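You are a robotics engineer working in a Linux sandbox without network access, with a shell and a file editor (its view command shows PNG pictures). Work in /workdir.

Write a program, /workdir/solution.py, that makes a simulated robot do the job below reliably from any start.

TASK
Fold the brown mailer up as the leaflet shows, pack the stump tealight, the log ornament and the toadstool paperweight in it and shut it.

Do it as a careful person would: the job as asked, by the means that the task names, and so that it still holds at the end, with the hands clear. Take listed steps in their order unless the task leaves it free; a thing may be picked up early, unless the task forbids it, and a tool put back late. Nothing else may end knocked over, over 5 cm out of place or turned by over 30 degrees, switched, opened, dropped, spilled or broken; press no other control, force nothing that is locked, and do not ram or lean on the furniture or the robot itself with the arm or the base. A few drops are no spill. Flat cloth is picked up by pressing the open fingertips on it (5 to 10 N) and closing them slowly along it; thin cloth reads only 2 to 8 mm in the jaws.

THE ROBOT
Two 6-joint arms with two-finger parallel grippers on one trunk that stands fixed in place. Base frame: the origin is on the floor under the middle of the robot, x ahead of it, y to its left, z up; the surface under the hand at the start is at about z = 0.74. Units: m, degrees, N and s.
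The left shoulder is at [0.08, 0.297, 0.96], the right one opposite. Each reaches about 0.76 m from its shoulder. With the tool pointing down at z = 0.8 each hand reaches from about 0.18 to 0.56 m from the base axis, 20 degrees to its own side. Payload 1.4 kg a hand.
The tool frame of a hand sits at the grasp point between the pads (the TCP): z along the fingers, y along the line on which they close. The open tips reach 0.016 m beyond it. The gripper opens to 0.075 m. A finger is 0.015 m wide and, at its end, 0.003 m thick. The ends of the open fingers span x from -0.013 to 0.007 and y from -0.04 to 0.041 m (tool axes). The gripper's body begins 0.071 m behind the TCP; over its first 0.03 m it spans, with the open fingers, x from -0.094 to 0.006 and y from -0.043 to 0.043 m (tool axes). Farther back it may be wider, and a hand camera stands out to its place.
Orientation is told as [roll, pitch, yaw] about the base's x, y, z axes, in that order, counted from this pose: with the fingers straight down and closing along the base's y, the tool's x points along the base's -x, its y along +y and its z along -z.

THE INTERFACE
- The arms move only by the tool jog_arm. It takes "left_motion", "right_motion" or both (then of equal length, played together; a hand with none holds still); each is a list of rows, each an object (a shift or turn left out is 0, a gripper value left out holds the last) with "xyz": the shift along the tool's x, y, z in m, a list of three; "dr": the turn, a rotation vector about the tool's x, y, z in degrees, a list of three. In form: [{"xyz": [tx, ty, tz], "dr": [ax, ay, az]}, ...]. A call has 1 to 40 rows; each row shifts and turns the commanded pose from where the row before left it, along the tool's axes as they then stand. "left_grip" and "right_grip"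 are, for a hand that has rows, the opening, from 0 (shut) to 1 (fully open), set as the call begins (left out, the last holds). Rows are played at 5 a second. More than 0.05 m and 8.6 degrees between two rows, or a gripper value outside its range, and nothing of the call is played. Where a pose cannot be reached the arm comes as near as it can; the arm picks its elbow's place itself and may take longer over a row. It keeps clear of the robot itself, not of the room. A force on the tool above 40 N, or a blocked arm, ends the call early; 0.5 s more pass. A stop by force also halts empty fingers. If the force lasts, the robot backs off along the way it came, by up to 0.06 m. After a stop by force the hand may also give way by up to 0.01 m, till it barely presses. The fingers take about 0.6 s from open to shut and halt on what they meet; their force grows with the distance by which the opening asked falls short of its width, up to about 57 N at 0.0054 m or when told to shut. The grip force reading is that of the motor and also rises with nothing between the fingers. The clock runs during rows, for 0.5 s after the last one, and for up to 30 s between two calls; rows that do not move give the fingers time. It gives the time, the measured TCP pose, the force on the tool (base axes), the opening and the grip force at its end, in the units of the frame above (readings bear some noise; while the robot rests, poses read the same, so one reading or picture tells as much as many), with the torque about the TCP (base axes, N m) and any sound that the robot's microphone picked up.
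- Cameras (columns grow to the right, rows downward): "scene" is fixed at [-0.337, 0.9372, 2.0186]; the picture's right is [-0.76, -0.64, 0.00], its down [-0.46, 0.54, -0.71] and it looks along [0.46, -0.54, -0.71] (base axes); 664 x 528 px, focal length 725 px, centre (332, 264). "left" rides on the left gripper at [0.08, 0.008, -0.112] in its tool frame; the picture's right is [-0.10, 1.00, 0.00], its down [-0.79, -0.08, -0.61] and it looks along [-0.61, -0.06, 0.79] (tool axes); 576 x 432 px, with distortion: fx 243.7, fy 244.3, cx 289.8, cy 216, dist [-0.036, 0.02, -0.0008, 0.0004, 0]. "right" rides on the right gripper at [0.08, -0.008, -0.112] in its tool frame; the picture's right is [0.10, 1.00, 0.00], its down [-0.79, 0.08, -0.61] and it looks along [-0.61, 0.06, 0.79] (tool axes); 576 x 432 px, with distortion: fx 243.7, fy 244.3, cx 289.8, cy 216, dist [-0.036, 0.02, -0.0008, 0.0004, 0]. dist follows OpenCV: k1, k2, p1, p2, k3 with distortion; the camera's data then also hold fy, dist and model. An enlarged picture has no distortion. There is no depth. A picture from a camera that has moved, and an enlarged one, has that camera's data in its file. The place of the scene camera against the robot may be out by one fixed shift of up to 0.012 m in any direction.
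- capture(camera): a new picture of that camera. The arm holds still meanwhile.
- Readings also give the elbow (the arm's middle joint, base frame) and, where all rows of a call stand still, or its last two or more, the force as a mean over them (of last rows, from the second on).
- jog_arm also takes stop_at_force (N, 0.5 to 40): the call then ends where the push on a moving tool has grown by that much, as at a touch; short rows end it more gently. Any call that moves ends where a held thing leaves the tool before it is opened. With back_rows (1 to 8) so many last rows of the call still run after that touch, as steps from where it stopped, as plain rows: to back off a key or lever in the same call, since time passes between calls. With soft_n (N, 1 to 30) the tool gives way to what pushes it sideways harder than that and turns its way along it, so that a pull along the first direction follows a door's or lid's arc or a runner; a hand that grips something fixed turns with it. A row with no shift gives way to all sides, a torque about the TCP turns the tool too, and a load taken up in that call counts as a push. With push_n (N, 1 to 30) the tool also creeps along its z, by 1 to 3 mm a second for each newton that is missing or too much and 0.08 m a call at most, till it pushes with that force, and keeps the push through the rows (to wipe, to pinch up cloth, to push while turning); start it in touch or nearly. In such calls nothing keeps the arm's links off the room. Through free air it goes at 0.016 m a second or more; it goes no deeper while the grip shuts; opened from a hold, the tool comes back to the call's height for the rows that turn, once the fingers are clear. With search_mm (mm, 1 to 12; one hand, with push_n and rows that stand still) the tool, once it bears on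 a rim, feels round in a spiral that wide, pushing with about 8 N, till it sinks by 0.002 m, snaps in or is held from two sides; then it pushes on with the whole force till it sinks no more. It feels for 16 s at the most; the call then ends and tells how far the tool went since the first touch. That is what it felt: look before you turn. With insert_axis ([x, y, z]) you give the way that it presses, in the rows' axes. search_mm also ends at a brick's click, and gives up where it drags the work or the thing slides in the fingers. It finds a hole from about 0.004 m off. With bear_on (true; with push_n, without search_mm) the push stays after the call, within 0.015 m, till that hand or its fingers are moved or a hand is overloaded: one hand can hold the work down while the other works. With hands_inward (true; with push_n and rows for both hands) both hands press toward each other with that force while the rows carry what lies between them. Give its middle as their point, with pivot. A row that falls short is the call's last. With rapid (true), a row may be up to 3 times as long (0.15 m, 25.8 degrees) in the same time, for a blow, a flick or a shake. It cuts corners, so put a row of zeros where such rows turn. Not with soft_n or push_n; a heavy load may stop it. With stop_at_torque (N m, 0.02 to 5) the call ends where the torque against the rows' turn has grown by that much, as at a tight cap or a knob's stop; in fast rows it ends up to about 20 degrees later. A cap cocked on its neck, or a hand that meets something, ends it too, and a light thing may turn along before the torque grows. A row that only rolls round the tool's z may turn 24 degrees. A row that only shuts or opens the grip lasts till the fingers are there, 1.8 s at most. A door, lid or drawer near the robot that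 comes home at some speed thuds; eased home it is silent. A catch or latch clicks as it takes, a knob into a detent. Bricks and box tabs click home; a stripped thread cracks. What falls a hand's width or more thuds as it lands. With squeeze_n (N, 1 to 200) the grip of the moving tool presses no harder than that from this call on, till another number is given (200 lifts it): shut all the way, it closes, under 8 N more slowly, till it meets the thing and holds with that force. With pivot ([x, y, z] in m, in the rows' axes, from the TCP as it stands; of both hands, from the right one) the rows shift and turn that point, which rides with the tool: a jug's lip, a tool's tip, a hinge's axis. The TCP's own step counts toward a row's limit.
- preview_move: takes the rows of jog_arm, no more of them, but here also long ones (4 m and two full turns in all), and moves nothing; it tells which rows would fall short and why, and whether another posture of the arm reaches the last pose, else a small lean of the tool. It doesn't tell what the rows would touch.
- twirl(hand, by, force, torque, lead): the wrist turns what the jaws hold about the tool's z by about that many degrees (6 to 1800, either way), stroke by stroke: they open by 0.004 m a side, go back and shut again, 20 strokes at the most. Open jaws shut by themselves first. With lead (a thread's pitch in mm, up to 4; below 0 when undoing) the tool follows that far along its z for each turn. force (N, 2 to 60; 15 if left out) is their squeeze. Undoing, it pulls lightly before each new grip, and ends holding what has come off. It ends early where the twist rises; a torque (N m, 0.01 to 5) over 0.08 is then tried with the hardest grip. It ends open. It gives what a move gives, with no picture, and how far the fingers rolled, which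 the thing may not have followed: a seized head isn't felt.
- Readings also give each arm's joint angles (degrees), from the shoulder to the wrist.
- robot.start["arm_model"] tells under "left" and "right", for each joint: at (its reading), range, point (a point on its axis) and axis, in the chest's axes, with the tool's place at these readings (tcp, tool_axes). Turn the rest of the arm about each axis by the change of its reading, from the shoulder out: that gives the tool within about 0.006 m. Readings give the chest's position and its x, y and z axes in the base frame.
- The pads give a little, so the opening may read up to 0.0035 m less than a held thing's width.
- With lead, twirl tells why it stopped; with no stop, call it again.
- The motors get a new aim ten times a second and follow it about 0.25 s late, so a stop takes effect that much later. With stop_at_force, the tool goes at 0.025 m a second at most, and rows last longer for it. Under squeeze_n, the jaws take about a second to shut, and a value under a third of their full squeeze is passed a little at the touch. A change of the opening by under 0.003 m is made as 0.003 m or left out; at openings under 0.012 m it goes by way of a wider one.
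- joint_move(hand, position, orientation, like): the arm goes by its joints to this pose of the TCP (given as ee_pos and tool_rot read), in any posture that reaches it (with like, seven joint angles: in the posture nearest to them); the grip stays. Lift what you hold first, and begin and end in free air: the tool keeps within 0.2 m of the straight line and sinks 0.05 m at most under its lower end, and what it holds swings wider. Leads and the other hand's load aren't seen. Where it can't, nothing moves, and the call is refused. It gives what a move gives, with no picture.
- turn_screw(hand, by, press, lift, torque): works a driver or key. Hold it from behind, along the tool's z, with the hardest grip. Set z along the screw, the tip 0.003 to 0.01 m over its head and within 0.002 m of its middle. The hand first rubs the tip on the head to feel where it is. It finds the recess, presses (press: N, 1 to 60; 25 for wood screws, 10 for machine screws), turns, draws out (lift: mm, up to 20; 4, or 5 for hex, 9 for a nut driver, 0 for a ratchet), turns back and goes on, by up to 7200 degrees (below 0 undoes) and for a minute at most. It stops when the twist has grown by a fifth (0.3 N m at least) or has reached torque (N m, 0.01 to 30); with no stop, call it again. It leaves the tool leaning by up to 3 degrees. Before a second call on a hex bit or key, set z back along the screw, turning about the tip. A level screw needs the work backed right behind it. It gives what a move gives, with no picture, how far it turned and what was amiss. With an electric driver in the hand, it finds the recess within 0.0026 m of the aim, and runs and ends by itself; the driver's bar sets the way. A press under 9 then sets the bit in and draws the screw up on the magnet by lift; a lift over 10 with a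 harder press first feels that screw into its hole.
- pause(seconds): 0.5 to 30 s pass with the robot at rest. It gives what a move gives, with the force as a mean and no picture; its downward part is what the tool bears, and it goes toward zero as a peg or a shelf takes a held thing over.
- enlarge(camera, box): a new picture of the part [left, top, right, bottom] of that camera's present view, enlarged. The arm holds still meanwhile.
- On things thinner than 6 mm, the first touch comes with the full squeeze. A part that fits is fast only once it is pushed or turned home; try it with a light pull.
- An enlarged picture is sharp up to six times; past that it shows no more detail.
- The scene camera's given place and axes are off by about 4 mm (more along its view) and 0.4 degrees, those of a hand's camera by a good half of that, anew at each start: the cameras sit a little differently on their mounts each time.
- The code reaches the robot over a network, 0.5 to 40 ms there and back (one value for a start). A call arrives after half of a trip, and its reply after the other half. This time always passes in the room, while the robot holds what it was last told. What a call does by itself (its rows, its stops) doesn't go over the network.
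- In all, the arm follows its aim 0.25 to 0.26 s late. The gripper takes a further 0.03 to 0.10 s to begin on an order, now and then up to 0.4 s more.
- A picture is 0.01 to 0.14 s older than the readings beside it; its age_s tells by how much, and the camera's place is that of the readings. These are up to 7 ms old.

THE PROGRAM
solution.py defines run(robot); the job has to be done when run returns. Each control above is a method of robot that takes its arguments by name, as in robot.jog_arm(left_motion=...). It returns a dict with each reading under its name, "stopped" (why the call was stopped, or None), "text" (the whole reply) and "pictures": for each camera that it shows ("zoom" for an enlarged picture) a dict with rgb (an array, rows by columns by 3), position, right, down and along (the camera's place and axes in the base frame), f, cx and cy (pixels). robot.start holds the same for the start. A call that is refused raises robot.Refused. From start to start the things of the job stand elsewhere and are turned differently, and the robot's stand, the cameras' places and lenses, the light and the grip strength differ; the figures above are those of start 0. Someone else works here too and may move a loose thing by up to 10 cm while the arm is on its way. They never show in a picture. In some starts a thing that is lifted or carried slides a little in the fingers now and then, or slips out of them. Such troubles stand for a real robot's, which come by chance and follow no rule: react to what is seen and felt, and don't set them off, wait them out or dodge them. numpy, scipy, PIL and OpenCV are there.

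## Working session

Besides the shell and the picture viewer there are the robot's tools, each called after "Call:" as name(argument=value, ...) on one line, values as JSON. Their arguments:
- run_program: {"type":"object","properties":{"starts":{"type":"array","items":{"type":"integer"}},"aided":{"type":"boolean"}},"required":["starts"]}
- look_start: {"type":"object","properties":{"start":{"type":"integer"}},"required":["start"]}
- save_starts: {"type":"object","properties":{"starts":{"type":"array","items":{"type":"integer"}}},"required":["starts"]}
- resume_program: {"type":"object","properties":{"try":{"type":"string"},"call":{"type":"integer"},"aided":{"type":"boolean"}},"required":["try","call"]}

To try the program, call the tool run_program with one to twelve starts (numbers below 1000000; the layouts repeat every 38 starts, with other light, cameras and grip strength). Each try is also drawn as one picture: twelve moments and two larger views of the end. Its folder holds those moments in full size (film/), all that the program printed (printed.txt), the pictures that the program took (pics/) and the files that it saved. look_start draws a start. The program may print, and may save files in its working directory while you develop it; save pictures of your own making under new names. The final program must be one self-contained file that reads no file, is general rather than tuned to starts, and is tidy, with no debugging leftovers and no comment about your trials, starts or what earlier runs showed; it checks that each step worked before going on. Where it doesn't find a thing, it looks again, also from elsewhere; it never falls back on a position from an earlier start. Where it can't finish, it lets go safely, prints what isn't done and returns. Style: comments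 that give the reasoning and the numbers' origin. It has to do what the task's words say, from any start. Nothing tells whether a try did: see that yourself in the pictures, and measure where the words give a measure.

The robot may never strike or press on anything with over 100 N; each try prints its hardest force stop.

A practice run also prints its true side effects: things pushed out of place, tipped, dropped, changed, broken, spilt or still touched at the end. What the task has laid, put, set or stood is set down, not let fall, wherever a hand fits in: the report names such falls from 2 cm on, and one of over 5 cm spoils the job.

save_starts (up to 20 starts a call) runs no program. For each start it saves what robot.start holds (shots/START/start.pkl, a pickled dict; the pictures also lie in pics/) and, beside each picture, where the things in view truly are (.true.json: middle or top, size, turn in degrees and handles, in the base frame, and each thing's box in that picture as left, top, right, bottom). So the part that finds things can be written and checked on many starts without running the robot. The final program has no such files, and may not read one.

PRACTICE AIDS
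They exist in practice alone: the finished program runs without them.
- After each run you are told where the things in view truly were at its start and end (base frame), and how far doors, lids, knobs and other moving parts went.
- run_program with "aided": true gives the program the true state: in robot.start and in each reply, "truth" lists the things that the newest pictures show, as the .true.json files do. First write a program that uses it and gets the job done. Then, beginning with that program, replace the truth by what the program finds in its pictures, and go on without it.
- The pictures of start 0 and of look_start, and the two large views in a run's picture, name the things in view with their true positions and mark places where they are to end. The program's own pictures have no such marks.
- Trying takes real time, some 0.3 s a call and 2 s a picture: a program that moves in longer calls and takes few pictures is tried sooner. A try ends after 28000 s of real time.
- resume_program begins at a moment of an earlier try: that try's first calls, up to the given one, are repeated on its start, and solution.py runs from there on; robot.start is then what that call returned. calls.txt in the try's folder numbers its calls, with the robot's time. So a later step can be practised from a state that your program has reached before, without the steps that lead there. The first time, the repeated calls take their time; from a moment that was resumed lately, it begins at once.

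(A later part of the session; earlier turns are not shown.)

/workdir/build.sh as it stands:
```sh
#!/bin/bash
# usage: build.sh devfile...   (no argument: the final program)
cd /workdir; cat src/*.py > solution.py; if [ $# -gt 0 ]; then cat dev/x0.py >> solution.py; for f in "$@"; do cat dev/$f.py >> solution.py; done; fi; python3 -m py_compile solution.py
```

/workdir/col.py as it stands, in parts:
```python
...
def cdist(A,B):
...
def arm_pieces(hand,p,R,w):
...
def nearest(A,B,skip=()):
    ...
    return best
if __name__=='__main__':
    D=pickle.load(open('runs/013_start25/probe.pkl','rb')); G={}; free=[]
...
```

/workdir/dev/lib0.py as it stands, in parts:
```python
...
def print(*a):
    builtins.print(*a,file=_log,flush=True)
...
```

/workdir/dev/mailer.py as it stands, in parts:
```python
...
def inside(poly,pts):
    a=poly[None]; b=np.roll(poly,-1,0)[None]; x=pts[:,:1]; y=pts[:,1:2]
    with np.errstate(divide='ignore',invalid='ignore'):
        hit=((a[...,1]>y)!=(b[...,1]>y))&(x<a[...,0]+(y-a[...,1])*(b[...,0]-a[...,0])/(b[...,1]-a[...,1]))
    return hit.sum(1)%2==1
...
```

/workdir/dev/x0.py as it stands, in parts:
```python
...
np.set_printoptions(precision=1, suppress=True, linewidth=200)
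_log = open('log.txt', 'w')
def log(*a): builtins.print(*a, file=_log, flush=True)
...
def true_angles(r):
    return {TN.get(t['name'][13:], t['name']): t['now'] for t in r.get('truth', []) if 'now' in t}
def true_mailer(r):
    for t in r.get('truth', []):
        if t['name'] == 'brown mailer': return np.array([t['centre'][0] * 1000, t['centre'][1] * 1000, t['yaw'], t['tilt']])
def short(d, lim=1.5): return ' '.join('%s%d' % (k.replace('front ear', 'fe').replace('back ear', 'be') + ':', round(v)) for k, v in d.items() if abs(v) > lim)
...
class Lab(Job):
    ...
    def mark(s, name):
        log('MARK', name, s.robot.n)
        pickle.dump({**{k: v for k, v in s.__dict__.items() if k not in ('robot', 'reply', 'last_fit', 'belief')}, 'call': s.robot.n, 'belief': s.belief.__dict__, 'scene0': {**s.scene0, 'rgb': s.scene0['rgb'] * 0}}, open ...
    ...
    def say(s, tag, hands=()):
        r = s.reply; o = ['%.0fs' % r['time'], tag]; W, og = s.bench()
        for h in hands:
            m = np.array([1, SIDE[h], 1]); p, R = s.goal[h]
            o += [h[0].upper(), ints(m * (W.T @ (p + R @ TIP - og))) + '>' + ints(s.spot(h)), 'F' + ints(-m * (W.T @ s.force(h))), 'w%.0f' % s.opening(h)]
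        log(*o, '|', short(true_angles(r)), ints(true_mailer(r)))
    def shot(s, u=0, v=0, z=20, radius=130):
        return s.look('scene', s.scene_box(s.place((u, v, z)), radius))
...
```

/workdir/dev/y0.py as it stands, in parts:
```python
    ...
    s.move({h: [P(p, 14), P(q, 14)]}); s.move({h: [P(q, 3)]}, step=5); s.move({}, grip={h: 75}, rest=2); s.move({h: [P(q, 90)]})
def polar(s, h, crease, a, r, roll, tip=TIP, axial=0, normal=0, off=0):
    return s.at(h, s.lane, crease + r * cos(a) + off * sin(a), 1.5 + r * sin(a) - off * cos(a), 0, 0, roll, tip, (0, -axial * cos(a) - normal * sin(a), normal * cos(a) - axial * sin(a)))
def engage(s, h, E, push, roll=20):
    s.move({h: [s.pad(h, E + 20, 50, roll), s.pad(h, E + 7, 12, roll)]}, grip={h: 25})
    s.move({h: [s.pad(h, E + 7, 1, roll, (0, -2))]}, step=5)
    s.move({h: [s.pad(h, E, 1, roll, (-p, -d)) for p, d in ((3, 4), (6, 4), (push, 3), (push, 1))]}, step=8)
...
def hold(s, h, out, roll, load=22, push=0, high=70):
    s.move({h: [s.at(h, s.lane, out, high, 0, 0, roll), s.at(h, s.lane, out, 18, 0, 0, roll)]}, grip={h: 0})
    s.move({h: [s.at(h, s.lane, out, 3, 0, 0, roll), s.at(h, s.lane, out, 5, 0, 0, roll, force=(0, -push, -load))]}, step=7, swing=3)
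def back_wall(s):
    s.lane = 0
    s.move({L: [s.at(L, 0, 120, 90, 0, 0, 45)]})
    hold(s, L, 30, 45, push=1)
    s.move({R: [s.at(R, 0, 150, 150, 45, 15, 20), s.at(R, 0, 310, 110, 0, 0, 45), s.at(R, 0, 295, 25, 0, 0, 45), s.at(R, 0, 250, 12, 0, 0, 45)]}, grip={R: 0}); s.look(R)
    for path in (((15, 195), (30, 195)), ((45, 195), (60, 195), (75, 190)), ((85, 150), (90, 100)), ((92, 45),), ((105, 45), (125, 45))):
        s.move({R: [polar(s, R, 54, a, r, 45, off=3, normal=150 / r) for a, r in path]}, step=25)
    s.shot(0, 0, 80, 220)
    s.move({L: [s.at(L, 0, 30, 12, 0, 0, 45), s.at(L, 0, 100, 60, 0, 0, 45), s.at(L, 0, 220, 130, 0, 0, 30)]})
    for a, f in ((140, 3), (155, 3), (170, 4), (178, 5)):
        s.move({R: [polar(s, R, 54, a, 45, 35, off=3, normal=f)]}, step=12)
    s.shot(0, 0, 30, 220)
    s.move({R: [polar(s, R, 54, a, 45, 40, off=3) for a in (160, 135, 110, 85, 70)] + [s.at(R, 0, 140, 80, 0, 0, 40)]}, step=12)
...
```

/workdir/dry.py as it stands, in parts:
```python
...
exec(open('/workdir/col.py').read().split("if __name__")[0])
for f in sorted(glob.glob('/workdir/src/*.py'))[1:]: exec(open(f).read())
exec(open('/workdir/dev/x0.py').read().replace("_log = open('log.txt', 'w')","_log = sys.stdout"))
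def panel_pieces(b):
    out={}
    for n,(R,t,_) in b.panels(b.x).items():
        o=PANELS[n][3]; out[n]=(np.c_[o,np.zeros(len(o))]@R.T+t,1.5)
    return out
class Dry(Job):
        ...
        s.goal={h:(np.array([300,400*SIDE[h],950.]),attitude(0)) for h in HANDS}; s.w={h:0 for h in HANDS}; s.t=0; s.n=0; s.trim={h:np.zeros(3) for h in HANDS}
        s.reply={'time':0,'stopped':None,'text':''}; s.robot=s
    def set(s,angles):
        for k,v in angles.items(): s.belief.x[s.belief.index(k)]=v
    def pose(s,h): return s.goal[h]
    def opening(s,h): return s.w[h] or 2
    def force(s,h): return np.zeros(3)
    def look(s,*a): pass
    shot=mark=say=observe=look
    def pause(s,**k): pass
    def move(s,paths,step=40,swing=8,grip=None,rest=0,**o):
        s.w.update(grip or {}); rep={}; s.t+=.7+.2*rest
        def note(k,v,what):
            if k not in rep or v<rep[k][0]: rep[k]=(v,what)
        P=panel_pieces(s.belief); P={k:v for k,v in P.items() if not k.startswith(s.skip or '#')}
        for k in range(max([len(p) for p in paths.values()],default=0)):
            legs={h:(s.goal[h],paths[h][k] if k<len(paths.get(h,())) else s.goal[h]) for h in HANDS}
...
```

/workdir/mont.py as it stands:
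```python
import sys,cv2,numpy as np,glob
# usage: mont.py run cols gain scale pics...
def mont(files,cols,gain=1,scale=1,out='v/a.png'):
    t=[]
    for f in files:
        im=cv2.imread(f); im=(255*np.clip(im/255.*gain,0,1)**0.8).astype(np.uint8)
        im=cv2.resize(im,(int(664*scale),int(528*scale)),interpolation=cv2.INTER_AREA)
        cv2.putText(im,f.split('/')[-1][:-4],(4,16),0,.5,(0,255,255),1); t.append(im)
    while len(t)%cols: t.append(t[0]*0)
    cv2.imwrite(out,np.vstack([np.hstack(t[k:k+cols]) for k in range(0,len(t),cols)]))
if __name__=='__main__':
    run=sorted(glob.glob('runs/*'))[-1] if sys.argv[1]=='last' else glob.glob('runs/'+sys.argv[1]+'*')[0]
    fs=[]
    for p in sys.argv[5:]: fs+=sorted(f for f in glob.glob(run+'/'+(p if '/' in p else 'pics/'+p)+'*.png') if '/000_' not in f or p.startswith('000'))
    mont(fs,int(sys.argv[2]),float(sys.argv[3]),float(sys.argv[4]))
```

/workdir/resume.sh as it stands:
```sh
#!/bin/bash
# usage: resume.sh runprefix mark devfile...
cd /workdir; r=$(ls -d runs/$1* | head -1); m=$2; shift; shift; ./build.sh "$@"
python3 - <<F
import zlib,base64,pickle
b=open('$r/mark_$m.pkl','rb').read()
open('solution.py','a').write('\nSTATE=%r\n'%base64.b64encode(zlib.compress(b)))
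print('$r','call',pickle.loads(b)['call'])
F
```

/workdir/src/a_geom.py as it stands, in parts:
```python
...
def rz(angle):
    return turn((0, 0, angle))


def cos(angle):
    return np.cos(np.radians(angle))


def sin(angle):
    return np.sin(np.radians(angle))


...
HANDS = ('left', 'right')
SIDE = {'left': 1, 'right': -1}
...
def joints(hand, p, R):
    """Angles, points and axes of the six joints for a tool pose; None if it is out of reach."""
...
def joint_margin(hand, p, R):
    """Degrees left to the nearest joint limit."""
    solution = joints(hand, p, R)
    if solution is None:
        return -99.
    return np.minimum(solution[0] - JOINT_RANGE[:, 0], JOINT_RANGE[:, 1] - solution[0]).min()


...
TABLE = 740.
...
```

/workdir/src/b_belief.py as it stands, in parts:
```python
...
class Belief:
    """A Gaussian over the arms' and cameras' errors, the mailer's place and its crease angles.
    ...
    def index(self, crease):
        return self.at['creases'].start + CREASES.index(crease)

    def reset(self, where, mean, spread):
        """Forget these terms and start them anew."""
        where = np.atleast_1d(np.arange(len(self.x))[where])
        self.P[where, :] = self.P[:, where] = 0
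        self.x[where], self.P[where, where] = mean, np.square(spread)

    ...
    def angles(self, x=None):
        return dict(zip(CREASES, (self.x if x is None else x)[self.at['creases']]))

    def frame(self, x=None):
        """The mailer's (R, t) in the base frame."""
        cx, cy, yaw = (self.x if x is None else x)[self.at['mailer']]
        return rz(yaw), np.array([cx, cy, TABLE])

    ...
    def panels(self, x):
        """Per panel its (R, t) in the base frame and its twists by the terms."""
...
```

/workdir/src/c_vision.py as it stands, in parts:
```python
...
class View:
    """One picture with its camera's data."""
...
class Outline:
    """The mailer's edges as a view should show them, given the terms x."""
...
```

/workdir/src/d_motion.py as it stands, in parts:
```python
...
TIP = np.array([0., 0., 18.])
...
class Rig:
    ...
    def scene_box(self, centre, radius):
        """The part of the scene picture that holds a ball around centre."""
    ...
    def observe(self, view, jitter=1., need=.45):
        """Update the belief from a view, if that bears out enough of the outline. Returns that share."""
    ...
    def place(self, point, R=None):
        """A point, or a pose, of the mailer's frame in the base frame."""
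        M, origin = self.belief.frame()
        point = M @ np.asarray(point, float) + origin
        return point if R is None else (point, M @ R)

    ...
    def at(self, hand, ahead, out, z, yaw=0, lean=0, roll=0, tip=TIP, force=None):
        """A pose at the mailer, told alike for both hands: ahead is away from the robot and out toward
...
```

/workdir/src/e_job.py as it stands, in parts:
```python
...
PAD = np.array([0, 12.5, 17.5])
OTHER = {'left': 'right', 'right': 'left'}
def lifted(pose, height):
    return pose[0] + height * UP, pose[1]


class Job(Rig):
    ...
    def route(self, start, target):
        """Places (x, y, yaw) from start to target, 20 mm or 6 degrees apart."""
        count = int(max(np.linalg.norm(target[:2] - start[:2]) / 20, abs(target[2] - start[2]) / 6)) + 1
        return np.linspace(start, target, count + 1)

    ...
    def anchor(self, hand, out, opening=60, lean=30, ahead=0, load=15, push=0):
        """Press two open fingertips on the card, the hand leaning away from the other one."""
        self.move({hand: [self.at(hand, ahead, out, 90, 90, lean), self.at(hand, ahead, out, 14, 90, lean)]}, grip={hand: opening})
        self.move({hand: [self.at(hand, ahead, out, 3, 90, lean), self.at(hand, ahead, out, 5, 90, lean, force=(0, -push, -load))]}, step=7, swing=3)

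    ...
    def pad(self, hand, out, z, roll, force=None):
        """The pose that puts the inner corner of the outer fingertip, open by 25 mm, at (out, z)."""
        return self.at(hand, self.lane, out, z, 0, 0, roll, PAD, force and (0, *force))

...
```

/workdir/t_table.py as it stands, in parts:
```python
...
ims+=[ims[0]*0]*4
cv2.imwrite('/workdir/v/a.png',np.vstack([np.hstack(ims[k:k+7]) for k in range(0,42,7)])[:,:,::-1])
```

```bash
cd /workdir && cat > t2.py <<'E'
exec(open('dry.py').read())
import itertools
def cut(z,x0,x1,t): return [[x,y,z] for x in (x0,x1) for y in (-t,t)]
END=np.array(cut(17,-7,5,2.5),float)
UPPER=np.array(cut(2,-19,5.5,5)+cut(-10,-28,6,7)+cut(-42,-58,6,19),float)
def check(s,h,name,e,att,r=40,z=16,other=None):
    s.set({name:e}); b=s.belief; Rp,tp,_=b.panels(b.x)[name]
    sg=1 if name[-1]=='+' else -1; fl=-1 if name.startswith('front') else 1
    pt=Rp@[sg*(89.8+r),fl*(54+z),0]+tp; n=Rp[:,2]
    R=s.at(h,0,0,0,*att)[1]
    p=pt-R@[-1,0,17]; p=p-n*(((END@R.T+p-pt)@n).max()+1.5)
    J=joints(h,p,R)
    if J is None: return (-99,)*4
    jm=joint_margin(h,p,R)
    if jm<8: return (jm-99,)*4
    A=arm_pieces(h,p,R,0); P=panel_pieces(b)
    lead=cdist(UPPER@R.T+p,P[name][0])-1.5
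    if lead<0: return (-50,)*4
    d=nearest({**{k:v for k,v in A.items() if k[:3]!='tip'},'up':(UPPER@R.T+p,0)},P,skip=(('up',name),'base','outer+','outer-'))
    x=min(v[:,0].min()-rr for k,(v,rr) in A.items() if k not in('upper','fore'))
    aa=nearest(A,other)[0]
    return min(lead*6,d[0],(x-200),jm-5,(aa-30)),round(lead,1),round(d[0]),d[1]+'/'+d[2],round(x),round(jm),round(aa)
if __name__=='__main__':
  name=sys.argv[1]+' ear+'; h='right'
  s=Dry(400,0,-90,{'back':82,'front':82,'back ear+':0 if 'back' in name else 88,'front ear+':0})
  other=arm_pieces('left',*s.at('left',-5,35,4,90,30),40)
  grid=list(itertools.product(range(-60,121,30),range(-30,61,15),range(-30,61,15)))
  for e in (0,45,90,130,165):
    res=sorted(((check(s,h,name,e,a,other=other),a) for a in grid),key=lambda k:-k[0][0])
    print(e)
    for r,a in res[:7]: print('   ',a,'%.0f'%r[0],*r[1:])
E
(python3 t2.py back > v/b.txt &  python3 t2.py front > v/f.txt; wait); paste v/b.txt v/f.txt | expand -t 62
```

```text
0                                                             0
    (60, 45, -30) 16 2.7 21 up/top+ 253 34 66                     (-60, -30, 45) 7 1.4 14 up/top+ 207 29 153
    (-30, 45, 45) 13 2.2 14 stick/front ear+ 226 22 97            (-60, -30, -30) 5 0.9 16 up/top+ 337 11 72
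    (0, 60, 0) 12 1.9 19 stick/front ear+ 236 35 77               (-30, -15, 60) 2 0.4 14 up/top+ 204 29 155
    (60, 45, 60) 11 2.2 17 up/top+ 394 16 157                     (30, 45, 60) -5 0.6 19 up/top+ 195 26 155
    (0, -15, 45) 10 1.7 24 up/top+ 397 15 155                     (90, 0, 30) -5 0.3 4 j4/tuck 339 14 25
    (0, 60, -15) 9 1.5 14 stick/front ear+ 241 41 46              (90, 60, -30) -6 2.8 19 up/top+ 194 15 146
    (0, 60, 15) 9 1.5 21 stick/front ear+ 231 25 99               (-60, -15, 45) -8 2.5 19 up/top+ 192 17 150
45                                                            45
    (0, 0, 60) 23 7.2 23 plate/inner+ 327 28 147                  (0, 15, 45) 26 4.3 28 up/top+ 228 39 140
    (-30, -15, 45) 22 4.3 22 up/top+ 313 43 143                   (-60, -15, 30) 25 4.5 25 up/top+ 249 36 124
    (30, 45, 45) 22 3.8 22 up/top+ 290 39 144                     (-30, -15, 45) 23 5.6 23 up/top+ 247 43 142
    (30, 15, 60) 21 8.9 21 plate/inner+ 358 28 143                (0, 0, 60) 23 5.9 23 plate/inner+ 261 28 147
    (0, 15, 60) 20 4.7 20 plate/inner+ 294 32 146                 (90, 60, -15) 23 4.7 23 up/top+ 266 31 131
    (60, 60, 30) 20 5.8 20 up/top+ 334 29 138                     (0, 15, 60) 22 7.7 22 plate/inner+ 229 33 145
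    (-60, -30, 30) 19 4.0 19 up/top+ 332 48 138                   (30, 45, 45) 22 4.9 22 up/top+ 225 30 143
90                                                            90
    (90, 60, -15) 27 7.0 27 cam/inner+ 312 33 103                 (-30, 0, 60) 24 9.9 24 up/back ear+ 227 31 116
    (-30, 0, 60) 25 10.0 25 plate/inner+ 260 39 116               (-60, -15, 30) 24 5.5 24 up/back ear+ 264 41 98
    (-60, -15, 30) 25 5.5 25 plate/wing+ 297 43 82                (90, 60, -15) 24 7.0 24 up/back ear+ 278 34 103
    (0, 30, 45) 23 7.8 23 plate/wing+ 254 36 105                  (-60, -15, 45) 24 7.2 26 up/front 238 29 114
    (0, 15, 60) 23 11.2 23 plate/inner+ 278 35 117                (-60, -30, 30) 22 8.3 22 up/back ear+ 282 50 116
    (-30, 0, 45) 23 7.4 23 plate/wing+ 269 46 110                 (-30, 0, 45) 21 7.4 21 up/back ear+ 236 37 108
    (-60, -30, 30) 21 8.3 21 plate/wing+ 315 50 113               (0, 30, 45) 21 7.2 21 up/back ear+ 221 28 107
130                                                           130
    (0, 30, 60) 17 10.8 17 plate/wing+ 261 27 89                  (-30, 0, 60) 13 4.4 13 up/front 222 30 91
    (-30, 0, 60) 16 10.4 16 plate/wing+ 267 39 89                 (60, 45, 15) 12 4.8 12 up/front 291 44 57
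    (90, 45, -15) 16 4.9 17 plate/wing+ 310 49 46                 (30, 45, 45) 11 4.3 11 up/front 235 34 94
    (30, 60, 30) 14 10.4 14 plate/front ear+ 242 21 85            (-30, 0, 45) 10 3.7 10 up/back ear+ 231 37 82
    (0, 45, 30) 12 8.6 12 plate/front ear+ 239 33 54              (60, 60, 30) 10 6.5 10 up/back ear+ 279 36 89
    (90, 45, -30) 11 7.9 11 plate/front ear+ 261 37 43            (90, 45, 0) 10 1.6 17 up/back ear+ 309 47 50
    (-60, -15, 45) 11 10.3 11 plate/front ear+ 278 38 73          (30, 45, 60) 10 6.3 10 plate/inner+ 237 28 94
165                                                           165
    (0, 45, 30) 13 6.3 13 root-/wing+ 257 39 43                   (-60, -30, 15) 7 2.5 7 up/front 293 40 67
    (30, 60, 15) 12 7.1 12 stick/front ear+ 248 28 52             (30, 30, 60) 4 2.5 4 up/back ear+ 250 29 78
    (0, 45, 45) 12 7.1 12 root+/wing+ 250 27 59                   (30, 30, 45) 3 1.0 3 up/front 245 44 73
    (-30, 15, 60) 11 5.9 11 up/back 261 24 75                     (-60, -30, 0) 3 5.0 3 up/back ear+ 331 39 50
    (-60, -15, 60) 8 5.4 8 plate/inner+ 268 24 75                 (-30, -15, 45) 3 1.3 3 up/front 241 47 76
    (-60, 0, 45) 4 7.1 9 plate/front ear+ 270 30 34               (-30, -15, 30) 3 2.4 3 plate/wing+ 256 58 55
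    (30, 60, 30) 4 5.8 4 root-/wing+ 260 24 72                    (0, 0, 30) 2 2.8 2 up/back ear+ 255 61 48
```

```bash
cd /workdir && python3 - <<'E'
s=open('dev/y0.py').read()
s=s[:s.index('def back_wall')]
s+='''def know(s, **angles):
    for k, v in angles.items(): s.belief.reset(s.belief.index(k.replace('_', ' ')), v, 6)
def end(h): return '+' if h == R else '-'
def back_wall(s):
    s.lane = 0
    s.move({L: [s.at(L, 0, 120, 90, 0, 0, 45)]})
    hold(s, L, 32, 50, push=1)
    s.move({R: [s.at(R, 0, 150, 150, 45, 15, 20), s.at(R, 0, 310, 110, 0, 0, 45), s.at(R, 0, 295, 25, 0, 0, 45), s.at(R, 0, 250, 12, 0, 0, 45)]}, grip={R: 0})
    s.move({R: [polar(s, R, 54, a, r, 45, off=3, normal=150 / r) for a, r in ((15, 195), (30, 195), (45, 195), (60, 195), (75, 190), (85, 150), (90, 100), (92, 45))]}, step=25)
    s.move({R: [polar(s, R, 54, a, 42, 45, off=3, normal=4.5) for a in (105, 125, 143)]}, step=12)
    s.shot(0, 0, 80, 220)
    s.move({R: [polar(s, R, 54, a, 45, 45, off=3) for a in (125, 105, 85, 70)] + [s.at(R, 0, 140, 60, 0, 0, 45)]}, step=15); know(s, back=78)
    s.move({L: [s.at(L, 0, 30, 12, 0, 0, 50), s.at(L, 0, 100, 60, 0, 0, 48), s.at(L, -30, 150, 60, 0, 0, 48)]})
def front_wall(s):
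    s.move({R: [s.at(R, 0, 170, 245, 0, 25, 35), s.at(R, 30, -10, 245, 0, 35, 20), s.at(R, 30, -15, 170, 0, 25, 0), s.at(R, 30, 5, 60, 0, 20, -5), s.at(R, 30, 8, 18, 0, 20, -5)]})
    s.move({R: [s.at(R, 30, 8, 3, 0, 20, -5), s.at(R, 30, 8, 5, 0, 20, -5, force=(0, -1, -22))]}, step=7, swing=3)
    s.lane = -30
    s.move({L: [s.at(L, s.lane, 125, 10, 0, 0, 48), s.at(L, s.lane, 99, 7, 0, 0, 48)]}, step=20)
    for path in ((15, 30), (45, 60), (75, 90), (110, 130), (143,)):
        s.move({L: [polar(s, L, 54, a, 42, 48, off=3, normal=4.5) for a in path]}, step=12)
    s.shot(0, 0, 30, 220)
    s.move({L: [polar(s, L, 54, a, 45, 45, off=3) for a in (125, 105, 85, 70)] + [s.at(L, 0, 140, 80, 0, 0, 40), s.at(L, 0, 300, 170, 0, 10, 30)]}, step=15); know(s, front=78)
    s.move({R: [s.at(R, 30, 8, 20, 0, 20, -5), s.at(R, 30, -20, 80, 0, 20, 0)]})
def quarter(s, target):
    b = s.belief; start = b.x[b.at['mailer']].copy()
    s.move({R: [s.at(R, 30, -62, 80, 0, 15, 0)]}, grip={R: 40})
    s.move({R: [s.at(R, 30, -60, 30, 0, 15, 0), s.at(R, 30, -54, 30, 0, 15, 0)]}, step=15)
    s.move({}, grip={R: 0}, rest=5, squeeze_n=30); s.say('pinched', [R])
    M, o = b.frame(); p, Q = s.goal[R]; p, Q = M.T @ (p - o), M.T @ Q
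    def held(x, y, yaw, z=0): return rz(yaw) @ p + (x, y, TABLE + z), rz(yaw) @ Q
    s.move({R: [held(*k, 6) for k in s.route(start, target)] + [held(*target)]}, step=25, swing=6)
    s.move({}, grip={R: 30}, rest=2)
    s.move({R: [lifted(s.goal[R], 70)]}); b.reset(b.at['mailer'], target, [8, 8, 3])
def survey(s):
    s.move({h: [s.at(h, -40, 200, 150, 50, 10, 0)] for h in HANDS})
    s.observe(s.look('scene', s.scene_box(s.place((0, 20, 60)), 230)))
    for h in HANDS: s.observe(s.look(h))
def ear(s, h, sign):
    def pose(e, f=0, r=40, dz=0):
        att = [np.interp(e, (0, 45, 90, 130, 165), k) for k in (((0, 0, 0, 0, 0), (-10, 0, 25, 40, 45), (45, 50, 45, 38, 33)) if sign > 0 else ((0, 0, -25, -30, -35), (5, 5, 0, -10, -15), (45, 50, 48, 45, 42)))]
        push = np.array([-sign * cos(e), -sin(e), 0])
        return s.at(h, *(np.array([sign * (56 - r * sin(e)), 89.8 + r * cos(e), 16 + dz + 5 * max(0, sin(e))]) - 6 * push), *att, force=f * push)
    s.move({h: [pose(-22, 0, 90, 70), pose(-22, 0, 44)]}, grip={h: 0})
    for es in ((0, 15, 30), (50, 70, 90), (110, 130), (150, 168)):
        s.move({h: [pose(e, 2) for e in es]}, step=12)
    s.shot(93 * -SIDE[h], 0, 30, 110)
    s.move({h: [pose(e) for e in (140, 110, 80, 60)] + [pose(60, 0, 70, 60)]}, step=15)
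    know(s, **{('back ear' if sign > 0 else 'front ear') + end(h): 88})
def ears(s, h):
    s.anchor(OTHER[h], 35, opening=40, ahead=-5, load=20)
    ear(s, h, -1); ear(s, h, 1)
def side(s, h):
    s.lane = 0; INNER = np.array([0, -35, 17.5])
    engage(s, h, 216.5, 6)
    s.move({h: [polar(s, h, 93.3, a, 122 - a * a / 150, 20, PAD, 5, min(1.2, a / 6)) for a in (1, 4, 10, 20, 30, 40)]}, step=30)
    s.move({h: [polar(s, h, 93.3, a, r, 20, PAD, f) for a, r, f in ((33, 116, 2), (27, 122, 0), (25, 145, 0))]}, step=20)
    s.shot(150 * -SIDE[h], 0, 30, 130); s.mark('broken' + end(h))
    s.move({h: [s.at(h, 0, 235, 12, 0, 0, 48), s.at(h, 0, 197, 7, 0, 0, 48)]}, grip={h: 0}, step=15)
    for path in ((15, 30), (45, 60), (75, 90), (100,)):
        s.move({h: [polar(s, h, 93.3, a, 100, 48, off=3, normal=1.2) for a in path]}, step=15)
    s.shot(93 * -SIDE[h], 0, 60, 130)
    def over(psi, roll, tip=TIP, f=2.5, r=45): return s.at(h, 0, 89 + r * cos(psi) + 2 * sin(psi), 60 + r * sin(psi) - 2 * cos(psi), 0, 0, roll, tip, (0, -f * sin(psi), f * cos(psi)))
    s.move({h: [over(125, 30), over(140, 15)]}, step=12)
    s.move({h: [over(140, 15, np.array([0, -k, 17.5])) for k in (0, 12, 24, 35)]}, grip={h: 70}, step=15)
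    s.shot(93 * -SIDE[h], 0, 60, 130); s.mark('open' + end(h))
    for psi, roll in ((160, 8), (180, 0), (200, 0), (220, 0), (235, 0)):
        s.move({h: [over(psi, roll, INNER)]}, step=10)
    s.shot(93 * -SIDE[h], 0, 40, 130)
    s.move({h: [s.at(h, 0, 90, 18)]}, grip={h: 0}, rest=8, squeeze_n=40)
    s.shot(93 * -SIDE[h], 0, 40, 130)
    s.move({}, grip={h: 30}, rest=3); s.move({h: [s.at(h, 0, 90, 90), s.at(h, 0, 200, 120, 0, 0, 20)]})
    know(s, **{k + end(h): 90 for k in ('outer', 'top', 'inner', 'front ear', 'back ear')}, front=90, back=90)
    s.shot(93 * -SIDE[h], 0, 40, 130)
'''
open('dev/y0.py','w').write(s)
E
cat > dev/y1.py <<'E'
def run(robot):
    s = Lab(robot); b = s.belief; know(s, back=13, front=21)
    back_wall(s); s.mark('back')
    front_wall(s); s.mark('front')
    quarter(s, np.array([420, 0, -90.])); survey(s); log(b.x[b.at['mailer']]); s.mark('p2')
    ears(s, R); s.mark('ears+')
E
cat > t1.py <<'E'
exec(open('dry.py').read()); exec(open('dev/y0.py').read())
s=Dry(371,30,-180,{'back':13,'front':21})
s.goal[L]=s.at(L,-28,122,38,0,0,62); s.goal[R]=s.at(R,-28,97,90,90,30)
back_wall(s); front_wall(s); quarter(s,np.array([420,0,-90.])); survey(s); ears(s,R); side(s,R); print(s.t)
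E
python3 t1.py
```

```text
front_wall:54 arms 30 (1 tip-/plate)
front_wall:54 arms 11 (1 tip-/plate)
front_wall:54 arms 9 (0 tip-/plate)
front_wall:56 arms 8 (0 tip-/plate)
quarter:65 card -6 (r12 stick/lid)
quarter:67 card -6 (r0 stick/tuck)Traceback (most recent call last):
  File "/workdir/t1.py", line 4, in <module>
    back_wall(s); front_wall(s); quarter(s,np.array([420,0,-90.])); survey(s); ears(s,R); side(s,R); print(s.t)
                                                                    ~~~~~~^^^
  File "<string>", line 70, in survey
  File "<string>", line 123, in scene_box
AttributeError: 'Dry' object has no attribute 'scene0'
```

```bash
cd /workdir && python3 - <<'E'
s=open('dev/y0.py').read()
s=s.replace("s.at(R, 30, 5, 60, 0, 20, -5), s.at(R, 30, 8, 18, 0, 20, -5)","s.at(R, 30, 10, 60, 0, 20, 0), s.at(R, 30, 20, 18, 0, 20, 0)")
s=s.replace("s.at(R, 30, 8, 3, 0, 20, -5), s.at(R, 30, 8, 5, 0, 20, -5, force","s.at(R, 30, 20, 3, 0, 20, 0), s.at(R, 30, 20, 5, 0, 20, 0, force").replace("s.at(R, 30, 8, 20, 0, 20, -5)","s.at(R, 30, 18, 20, 0, 20, 0)")
s=s.replace("54, a, 42, 48, off=3, normal=4.5) for a in path","54, a, 42, 55, off=3, normal=4.5) for a in path")
s=s.replace("""    s.move({}, grip={R: 30}, rest=2)
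    s.move({R: [lifted(s.goal[R], 70)]}); b.reset(b.at['mailer'], target, [8, 8, 3])""","""    s.move({}, grip={R: 30}, rest=2); b.reset(b.at['mailer'], target, [8, 8, 3])
    s.move({R: [lifted(s.goal[R], 70)]})""")
open('dev/y0.py','w').write(s)
s=open('dry.py').read().replace("shot=mark=say=observe=look","shot=mark=say=observe=scene_box=look"); open('dry.py','w').write(s)
E
python3 t1.py
```

```text
front_wall:50 card 6 (r0 plate/lid)
front_wall:54 arms 33 (1 tip-/plate)
front_wall:54 arms 32 (0 tip-/plate)
front_wall:56 arms 26 (0 tip-/plate)
quarter:65 card -6 (r12 stick/lid)
ear:79 card -2 (r1 root-/front ear+)
ear:77 joint -99 (r0)
ear:79 card -2 (r1 root+/front ear+)
ear:79 card -2 (r0 root-/front ear+)
ear:81 card -2 (r0 root-/front ear+)
side:94 card 3 (r0 root-/wing+)
side:97 card -2 (r0 plate/tuck); arms 43 (1 root+/tip+)
side:98 card -2 (r0 root+/tuck); arms 10 (0 root+/tip+)
side:101 card -2 (r0 root+/lid); arms 29 (0 root+/tip+)
side:101 card -2 (r0 root+/lid); arms 15 (0 root+/root+)
side:101 card -2 (r0 root+/lid); arms 17 (0 root+/root+)
side:101 card -2 (r0 root+/lid); arms 24 (0 root+/root+)
side:101 card -2 (r0 plate/wing+); arms 34 (0 root+/root+)
side:103 card -2 (r0 plate/wing+); arms 37 (0 root+/plate)
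side:105 card -2 (r0 root-/wing+); arms 38 (0 root+/plate)
112.10000000000038
```

```bash
cd /workdir && python3 - <<'E'
s=open('dev/y0.py').read()
s=s.replace("""def polar(s, h, crease, a, r, roll, tip=TIP, axial=0, normal=0, off=0):
    return s.at(h, s.lane, crease + r * cos(a) + off * sin(a), 1.5 + r * sin(a) - off * cos(a), 0, 0, roll""","""def polar(s, h, crease, a, r, roll, tip=TIP, axial=0, normal=0, off=0, lean=0):
    return s.at(h, s.lane, crease + r * cos(a) + off * sin(a), 1.5 + r * sin(a) - off * cos(a), 0, lean, roll""")
s=s.replace("    def pose(e, f=0, r=40, dz=0):","    def pose(e, f=0, r=40, dz=0, lean=0):").replace("- 6 * push), *att, force","- 6 * push), *np.add(att, (0, lean, 0)), force").replace("pose(-22, 0, 90, 70)","pose(-22, 0, 70, 70, 20 * (sign > 0))")
s=s.replace("    s.anchor(OTHER[h], 35, opening=40, ahead=-5, load=20)\n","    inside(s, OTHER[h])\n")
s=s.replace("def ears(s, h):","""def inside(s, h, load=22, push=0):
    P = lambda z, f=None: s.at(h, -8, 40, z, 0, 30, 12, force=f)
    s.move({h: [P(100), P(18)]}, grip={h: 0}); s.move({h: [P(4), P(6, (0, -push, -load))]}, step=7, swing=3)
def ears(s, h):""")
s=s.replace("polar(s, h, 93.3, a, 100, 48, off=3, normal=1.2) for","polar(s, h, 93.3, a, 100, 48, off=3, normal=1.2, lean=min(30, a / 2)) for")
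s=s.replace("return s.at(h, 0, 89 + r * cos(psi) + 2 * sin(psi), 60 + r * sin(psi) - 2 * cos(psi), 0, 0, roll","return s.at(h, 0, 89 + r * cos(psi) + 2 * sin(psi), 62 + r * sin(psi) - 2 * cos(psi), 0, 30, roll")
s=s.replace("s.at(h, 0, 90, 18)]}","s.at(h, 0, 90, 20, 0, 30)]}").replace("[s.at(h, 0, 90, 90), s.at(h, 0, 200, 120, 0, 0, 20)]","[s.at(h, -20, 90, 90, 0, 30), s.at(h, -30, 200, 120, 0, 20, 20)]")
open('dev/y0.py','w').write(s)
E
python3 t1.py; ./resume.sh 029_start22 creased y0 y1
```

```text
front_wall:50 card 6 (r0 plate/lid)
front_wall:54 arms 33 (1 tip-/plate)
front_wall:54 arms 32 (0 tip-/plate)
front_wall:56 arms 26 (0 tip-/plate)
quarter:65 card -6 (r12 stick/lid)
ear:79 card -2 (r1 root-/front ear+)
ear:79 card -2 (r1 root+/front ear+)
ear:79 card -2 (r0 root-/front ear+)
ear:81 card -2 (r0 root-/front ear+)
side:101 arms 37 (0 plate/tip+)
side:104 arms 43 (0 plate/root+)
side:104 arms 42 (0 plate/root+)
side:106 card 6 (r0 root-/front ear+)
112.50000000000038
runs/029_start22 call 73
```

Call:
resume_program(try="029_start22", call=73, aided=true)

```text
start 22: the program ran to its end; ended at 188 s after 46 calls; force stops 1, the hardest at 40 N; side effects: mailer is still touched; picture: runs/030_start22/film.png
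truly, at the start (base frame, m): brown mailer middle [0.407, 0.004, 0.741], turned -101.0 degrees; stump tealight middle [0.324, 0.222, 0.75], turned 47.0 degrees; brown mailer inside top [0.411, 0.003, 0.743], turned -101.0 degrees; log ornament middle [0.447, 0.277, 0.75], turned -112.0 degrees; toadstool paperweight middle [0.598, -0.297, 0.75], turned -25.0 degrees; brown mailer left front ear middle [0.348, 0.131, 0.741], turned to -0.0 degrees (shut 90.0, open 0.0); brown mailer right front ear middle [0.304, -0.092, 0.741], turned to -0.0 degrees (shut 90.0, open 0.0); brown mailer front wall middle [0.325, 0.02, 0.741], turned to 0.0 degrees (shut 90.0, open 0.0); brown mailer left outer wall middle [0.43, 0.125, 0.741], turned to -0.0 degrees (shut 90.0, open 0.0); brown mailer left wall top middle [0.437, 0.157, 0.741], turned to 0.0 degrees (shut 90.0, open 0.0); brown mailer left inner wall middle [0.443, 0.189, 0.741], turned to 0.0 degrees (shut 90.0, open 0.0); brown mailer right outer wall middle [0.383, -0.117, 0.741], turned to -0.0 degrees (shut 90.0, open 0.0); brown mailer right wall top middle [0.377, -0.149, 0.741], turned to 0.0 degrees (shut 90.0, open 0.0); brown mailer right inner wall middle [0.371, -0.181, 0.741], turned to 0.0 degrees (shut 90.0, open 0.0); brown mailer left back ear middle [0.509, 0.1, 0.741], turned to 0.0 degrees (shut 90.0, open 0.0); brown mailer right back ear middle [0.466, -0.123, 0.741], turned to 0.0 degrees (shut 90.0, open 0.0)
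truly, at the end (base frame, m): brown mailer middle [0.448, 0.062, 0.741], turned -82.0 degrees; stump tealight middle [0.33, 0.395, 0.75], turned 48.0 degrees; brown mailer inside top [0.451, 0.063, 0.743], turned -82.0 degrees; log ornament middle [0.459, 0.319, 0.75], turned -108.0 degrees; toadstool paperweight middle [0.598, -0.297, 0.75], turned -25.0 degrees; brown mailer front wall middle [0.382, 0.052, 0.768], turned to 64.3 degrees (shut 90.0, open 0.0); brown mailer right front ear middle [0.399, -0.06, 0.767], turned to 1.4 degrees (shut 90.0, open 0.0); brown mailer right inner wall middle [0.475, -0.124, 0.742], turned to -0.3 degrees (shut 90.0, open 0.0); brown mailer right wall top middle [0.47, -0.092, 0.742], turned to -0.2 degrees (shut 90.0, open 0.0); brown mailer back wall middle [0.517, 0.072, 0.766], turned to 56.5 degrees (shut 90.0, open 0.0); brown mailer right outer wall middle [0.465, -0.06, 0.742], turned to 0.2 degrees (shut 90.0, open 0.0); brown mailer left front ear middle [0.365, 0.165, 0.767], turned to -0.7 degrees (shut 90.0, open 0.0); brown mailer left outer wall middle [0.43, 0.184, 0.742], turned to 0.1 degrees (shut 90.0, open 0.0); brown mailer right back ear middle [0.533, -0.04, 0.765], turned to -1.1 degrees (shut 90.0, open 0.0); brown mailer left back ear middle [0.5, 0.185, 0.765], turned to -1.1 degrees (shut 90.0, open 0.0); brown mailer left wall top middle [0.425, 0.216, 0.742], turned to 0.0 degrees (shut 90.0, open 0.0)
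truly, parts that move: brown mailer left front ear turns from 90 (shut) to 0 (open) degrees: -0 at the start, -0.7 to 0.1 on the way, -0.7 at the end; brown mailer right front ear turns from 90 (shut) to 0 (open) degrees: -0 at the start, -1.4 to 5.4 on the way, 1.4 at the end; brown mailer front wall turns from 90 (shut) to 0 (open) degrees: 0 at the start, -0.1 to 134.6 on the way, 64.3 at the end; brown mailer left outer wall turns from 90 (shut) to 0 (open) degrees: -0 at the start, -0 to 0.6 on the way, 0.1 at the end; brown mailer left wall top turns from 90 (shut) to 0 (open) degrees: 0 at the start, 0 to 0.1 on the way, 0 at the end; brown mailer left inner wall turns from 90 (shut) to 0 (open) degrees: 0 at the start, 0 to 0 on the way, -0 at the end; brown mailer right outer wall turns from 90 (shut) to 0 (open) degrees: -0 at the start, -9.3 to 0.4 on the way, 0.2 at the end; brown mailer right wall top turns from 90 (shut) to 0 (open) degrees: 0 at the start, -4 to 0 on the way, -0.2 at the end
```

```bash
cd /workdir && ./L 030 . ; python3 mont.py 030 3 1.3 0.6 '*'
```

```text
== /workdir/runs/030_start22
101s hold:75 L (0,32,18)>(1,34,21) F(2,0,-1) w0 | front:21 back:13 (369,29,-176,0)
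104s hold:76 L (-33,75,-65)>(0,35,3) F(2,-1,-18) w0 | front:21 back:13 (369,28,-176,0)
109s back_wall:77 R (0,250,12)>(0,251,9) F(-1,0,0) w0 | front:21 back:13 (369,28,-176,0)
114s back_wall:78 R (-1,46,52)>(4,50,60) F(1,-3,-3) w0 | front:21 back:97 (369,28,-176,0)
116s back_wall:79 R (-5,22,20)>(4,18,39) F(3,-4,-4) w0 | back:136 front:21 be-:-3 be+:-3 (369,28,-176,0)
119s back_wall:81 R (0,140,60)>(0,140,56) F(2,0,0) w0 | front:21 back:66 (369,28,-176,0)
121s back_wall:82 L (-30,150,60)>(-28,151,56) F(-3,0,2) w0 | back:66 front:21 (369,28,-176,0)
MARK back 82
125s front_wall:83 R (30,20,18)>(34,20,21) F(-1,1,-1) w0 | back:66 front:21 (369,28,-176,0)
129s front_wall:84 R (-30,59,-63)>(28,20,1) F(2,-1,-23) w0 | back:66 front:21 (369,28,-176,0)
131s front_wall:85 L (-30,99,7)>(-29,100,10) F(0,0,-1) w0 | front:21 back:66 (369,28,-176,0)
132s front_wall:86 L (-29,83,35)>(-29,91,25) F(-1,-2,2) w0 | front:35 back:66 (369,28,-176,0)
133s front_wall:87 L (-30,68,49)>(-29,82,34) F(0,-5,2) w0 | front:49 back:66 (369,28,-176,0)
134s front_wall:88 L (-31,49,50)>(-30,66,35) F(2,-6,1) w0 | front:69 back:66 (369,28,-176,0)
135s front_wall:89 L (-33,27,31)>(-32,37,29) F(1,-5,0) w0 | front:120 back:66 (369,28,-176,0)
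136s front_wall:90 L (-33,23,21)>(-32,31,25) F(4,-7,-3) w0 | front:135 back:66 (369,28,-176,0)
142s front_wall:92 L (0,300,170)>(0,300,167) F(0,1,0) w0 | back:66 front:68 (369,28,-176,0)
143s front_wall:93 R (30,-20,80)>(31,-20,74) F(-4,2,1) w0 | front:68 back:66 (369,28,-176,0)
MARK front 93
144s quarter:94 R (30,-62,80)>(33,-61,81) F(4,-5,1) w40 | front:68 back:66 (369,28,-176,0)
146s quarter:95 R (30,-54,30)>(31,-52,26) F(2,-2,0) w40 | front:68 back:66 (369,28,-176,0)
149s quarter:96 | front:89 back:61 (370,30,-176,1)
149s pinched R (30,-54,30)>(32,-52,31) F(0,0,0) w2 | front:89 back:61 (370,30,-176,1)
153s quarter:97 R (-16,3,30)>(-10,3,32) F(-3,2,-1) w2 | front:88 back:61 (415,-3,-90,1)
154s quarter:98 | front:73 back:61 (415,-3,-90,0)
155s quarter:99 R (-54,-30,100)>(-51,-28,97) F(0,0,1) w30 | front:68 back:61 (415,-3,-90,0)
157s survey:100 L (-40,200,150)>(-41,199,151) F(1,-2,0) w0 R (-40,200,150)>(-38,197,150) F(3,0,1) w30 |  (415,-3,-90,0)
   see 101 scene 0.52 moved [ 4.9  0.1 -0.5] err 
   see 102 left 0.73 moved [-0.1 -0.1 -0. ] err 
   see 103 right 0.81 moved [ 0.3 -0.1 -0. ] err 
[425.2  -0.1 -90.6]
MARK p2 103
160s inside:104 L (-8,40,18)>(-6,40,21) F(-2,1,-1) w0 | front:68 back:61 (415,-3,-90,0)
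165s inside:105 L (-96,103,-64)>(-11,48,3) F(2,-2,-23) w0 | front:68 back:61 (415,-3,-90,0)
   #106 jog_arm 11 stopped in row 11 (right hand): the force on the tool passed its limit at 40 N (the readings are from after the stop); the commanded pose is now the measured one
168s ear:106 R (-78,138,39)>(-78,138,39) F(0,0,2) w0 | front:66 back:61 (417,-3,-90,0)
170s ear:107 R (-32,126,22)>(-32,124,22) F(2,1,0) w0 | fe+:4 front:63 back:58 (433,19,-83,0)
171s ear:108 R (-18,90,24)>(-17,90,22) F(-2,0,1) w0 | front:63 fe+:3 back:57 (445,49,-81,0)
172s ear:109 R (-30,64,20)>(-27,68,19) F(-1,-1,0) w0 | front:64 fe+:5 back:56 (447,61,-82,0)
174s ear:110 R (-54,51,14)>(-54,50,13) F(0,-1,2) w0 | front:64 back:56 (447,62,-82,0)
177s ear:112 R (2,130,80)>(-1,128,77) F(-2,1,2) w0 | front:64 back:56 (447,62,-82,0)
179s ear:113 R (78,128,16)>(79,125,20) F(7,0,-1) w0 | front:64 back:56 (447,62,-82,0)
180s ear:114 R (32,123,18)>(33,121,17) F(-3,0,0) w0 | front:64 back:56 (447,62,-82,0)
182s ear:115 R (14,89,25)>(14,87,23) F(-3,0,2) w0 | front:64 back:56 (448,62,-82,0)
184s ear:116 R (28,63,29)>(30,60,30) F(0,-1,-1) w0 | front:64 back:56 (448,62,-82,0)
185s ear:117 R (52,51,27)>(54,48,31) F(-1,-1,0) w0 | front:64 back:56 (448,62,-82,0)
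188s ear:119 R (-2,130,80)>(0,126,79) F(-3,1,1) w0 | front:64 back:56 (448,62,-82,0)
MARK ears+ 119
```

```bash
cd /workdir && cat > vw.py <<'E'
"""vw.py RUN n... : overlays the outline before (red) and after (green) the update on saved views -> v/a.png"""
import sys,glob,pickle
for f in sorted(glob.glob('/workdir/src/*.py')): exec(open(f).read())
exec(open('/workdir/dev/x0.py').read().replace("_log = open('log.txt', 'w')","_log = sys.stdout"))
def load(path):
    d=pickle.load(open(path,'rb')); v=View.__new__(View); v.__dict__.update(d['view']); c=v.rgb.astype(np.float32); v.warmth=c[...,0]-c[...,2]
    sm=cv2.GaussianBlur(c,(0,0),1.5)+4; v.hue=np.log(sm[...,0]/sm[...,2]); b=Belief(); b.x,b.P=d['x'].copy(),d['P'].copy(); return v,b,d
def rig(b):
    s=Job.__new__(Job); s.belief=b; s.rng=np.random.default_rng(0); return s
def draw(v,b,xs,gain=1.3):
    im=(255*np.clip(v.rgb/255.*gain,0,1)**.8).astype(np.uint8)[...,::-1].copy()
    for x,col in xs:
        for u in Outline(b,v,x).uv: cv2.circle(im,(int(u[0]*4),int(u[1]*4)),4,col,-1,cv2.LINE_AA,2)
    return cv2.resize(im,(600,int(600*im.shape[0]/im.shape[1])),interpolation=cv2.INTER_AREA)
def sheet(ims,cols=3,out='/workdir/v/a.png'):
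    H=max(i.shape[0] for i in ims); ims=[np.pad(i,((0,H-i.shape[0]),(0,0),(0,0))) for i in ims]
    while len(ims)%cols: ims.append(ims[0]*0)
    cv2.imwrite(out,np.vstack([np.hstack(ims[k:k+cols]) for k in range(0,len(ims),cols)]))
if __name__=='__main__':
    run=glob.glob('/workdir/runs/'+sys.argv[1]+'*')[0]; ims=[]
    for n in sys.argv[2:]:
        v,b,d=load('%s/view%03d.pkl'%(run,int(n))); x0=b.x.copy(); s=rig(b); sh=s.observe(v)
        print(n,'%.2f'%sh,b.x[b.at['mailer']],short(b.angles()),'| true',true_mailer(d['reply']),short(true_angles(d['reply'])))
        ims.append(draw(v,b,[(x0,(0,0,255)),(s.last_fit[3],(0,255,0))]))
    sheet(ims,min(3,len(ims)))
E
python3 vw.py 030 101 102 103
```

```text
101 0.52 [424.9   0.1 -90.5] front:67 back:61 | true [415.  -3. -90.   0.] 
102 0.73 [424.9   0.1 -90.6] front:66 back:61 | true [415.  -3. -90.   0.] 
103 0.81 [425.2  -0.1 -90.6] front:66 back:61 | true [415.  -3. -90.   0.] 
```

View /workdir/v/a.png

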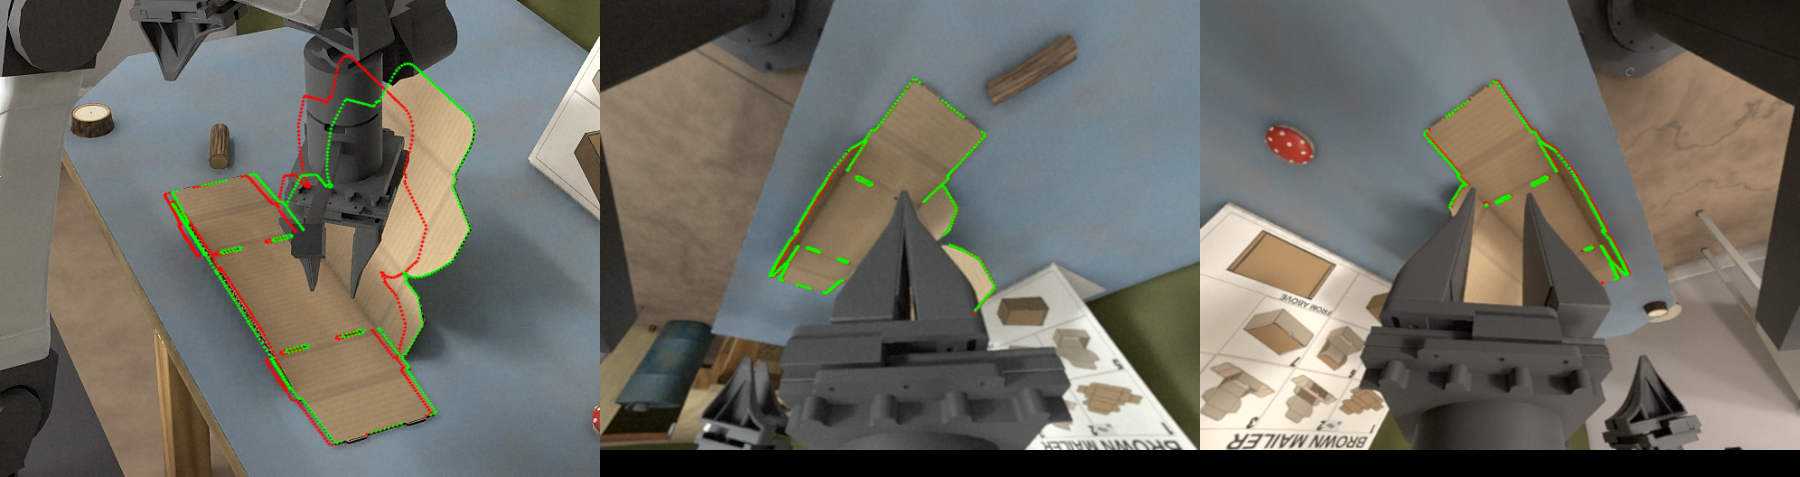

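```bash
cd /workdir && python3 - <<'E'
s=open('dev/y0.py').read()
s=s.replace("hold(s, L, 32, 50, push=1)","hold(s, L, 32, 54, push=1)")
s=s.replace("""    s.move({R: [polar(s, R, 54, a, 42, 45, off=3, normal=4.5) for a in (105, 125, 143)]}, step=12)
""","""    s.move({R: [polar(s, R, 54, a, 42, 45, off=3, normal=4.5) for a in (105, 125)]}, step=12)
    for a, f in ((140, 7), (150, 10), (160, 13), (168, 15)): s.move({R: [polar(s, R, 54, a, 46, 35, off=3, normal=f)]}, step=10)
""").replace("for a in (125, 105, 85, 70)]","for a in (145, 125, 105, 85, 70)]")
s=s.replace("""    for path in ((15, 30), (45, 60), (75, 90), (110, 130), (143,)):
        s.move({L: [polar(s, L, 54, a, 42, 55, off=3, normal=4.5) for a in path]}, step=12)
""","""    s.move({L: [polar(s, L, 54, a, r, 55, off=3, normal=4.5) for a, r in ((15, 42), (30, 44), (45, 48), (60, 52), (75, 54), (90, 54), (110, 52), (125, 50))]}, step=12)
    for a, f in ((140, 7), (150, 10), (160, 13), (168, 15)): s.move({L: [polar(s, L, 54, a, 48, 45, off=3, normal=f)]}, step=10)
""")
a=s.index('def ear(s'); b=s.index('def inside')
s=s[:a]+'''def ear(s, h, sign):
    wall = s.belief.angles()['back' if sign > 0 else 'front']
    def pose(e, f=0, r=40, dz=0, lean=0, gap=6):
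        att = [np.interp(e, (0, 45, 90, 130, 165), k) for k in (((0, 0, 0, 0, 0), (-10, 0, 25, 40, 45), (45, 50, 45, 38, 33)) if sign > 0 else ((0, 0, -25, -30, -35), (5, 5, 0, -10, -15), (45, 50, 48, 45, 42)))]
        w = min(90, wall + np.interp(e, (0, 20, 70, 110), (0, 12, 8, 0)))
        def world(out, up, inward): return np.array([sign * (up * cos(w) - inward * sin(w)), out, up * sin(w) + inward * cos(w)])
        push = world(-sin(e), 0, cos(e))
        return s.at(h, *((sign * 54, 89.8, 1.5 + dz) + world(r * cos(e), 17, r * sin(e)) - gap * push), *np.add(att, (0, lean, 0)), force=f * push)
    g = 20 if sign > 0 else 38
    s.move({h: [pose(0, 0, 75, 70, 20 * (sign > 0), g), pose(0, 0, 60, 25, 0, g), pose(0, 0, 42, 12, 0, g)]}, grip={h: 0})
    for es in ((0, 15, 30), (50, 70, 90), (110, 130), (150, 168)):
        s.move({h: [pose(e, 2.5) for e in es]}, step=12)
    s.shot(93 * -SIDE[h], 0, 30, 110)
    s.move({h: [pose(e) for e in (140, 110, 80, 60)] + [pose(60, 0, 60, 60, 10, 25)]}, step=15)
    know(s, **{('back ear' if sign > 0 else 'front ear') + end(h): 88})
'''+s[b:]
s=s.replace("s.move({h: [P(4), P(6, (0, -push, -load))]}, step=7, swing=3)","s.move({h: [P(4), P(6, (0, -push, -load))]}, step=12, swing=3)")
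open('dev/y0.py','w').write(s)
E
python3 t1.py; ./resume.sh 029_start22 creased y0 y1
```

```text
hold:34 card 5 (l0 root+/front); table 19 (l0 plate)
back_wall:45 arms 42 (0 tip-/tip+)
front_wall:51 card 6 (r0 plate/lid)
front_wall:54 arms 27 (7 tip-/plate)
front_wall:55 arms 19 (0 tip-/plate)
front_wall:55 arms 17 (0 tip-/plate)
front_wall:55 arms 17 (0 plate/plate)
front_wall:55 arms 15 (0 plate/plate)
front_wall:57 arms 21 (0 tip-/plate)
quarter:66 card -6 (r12 stick/lid)
ear:84 card -2 (r1 root-/front ear+)
ear:84 card 3 (r1 root+/front ear+)
ear:84 card -2 (r0 root-/front ear+)
ear:86 card -1 (r0 root-/front ear+)
side:106 arms 37 (0 plate/tip+)
side:109 arms 43 (0 plate/root+)
side:109 arms 42 (0 plate/root+)
side:111 card 6 (r0 root-/front ear+)
119.90000000000043
runs/029_start22 call 73
```

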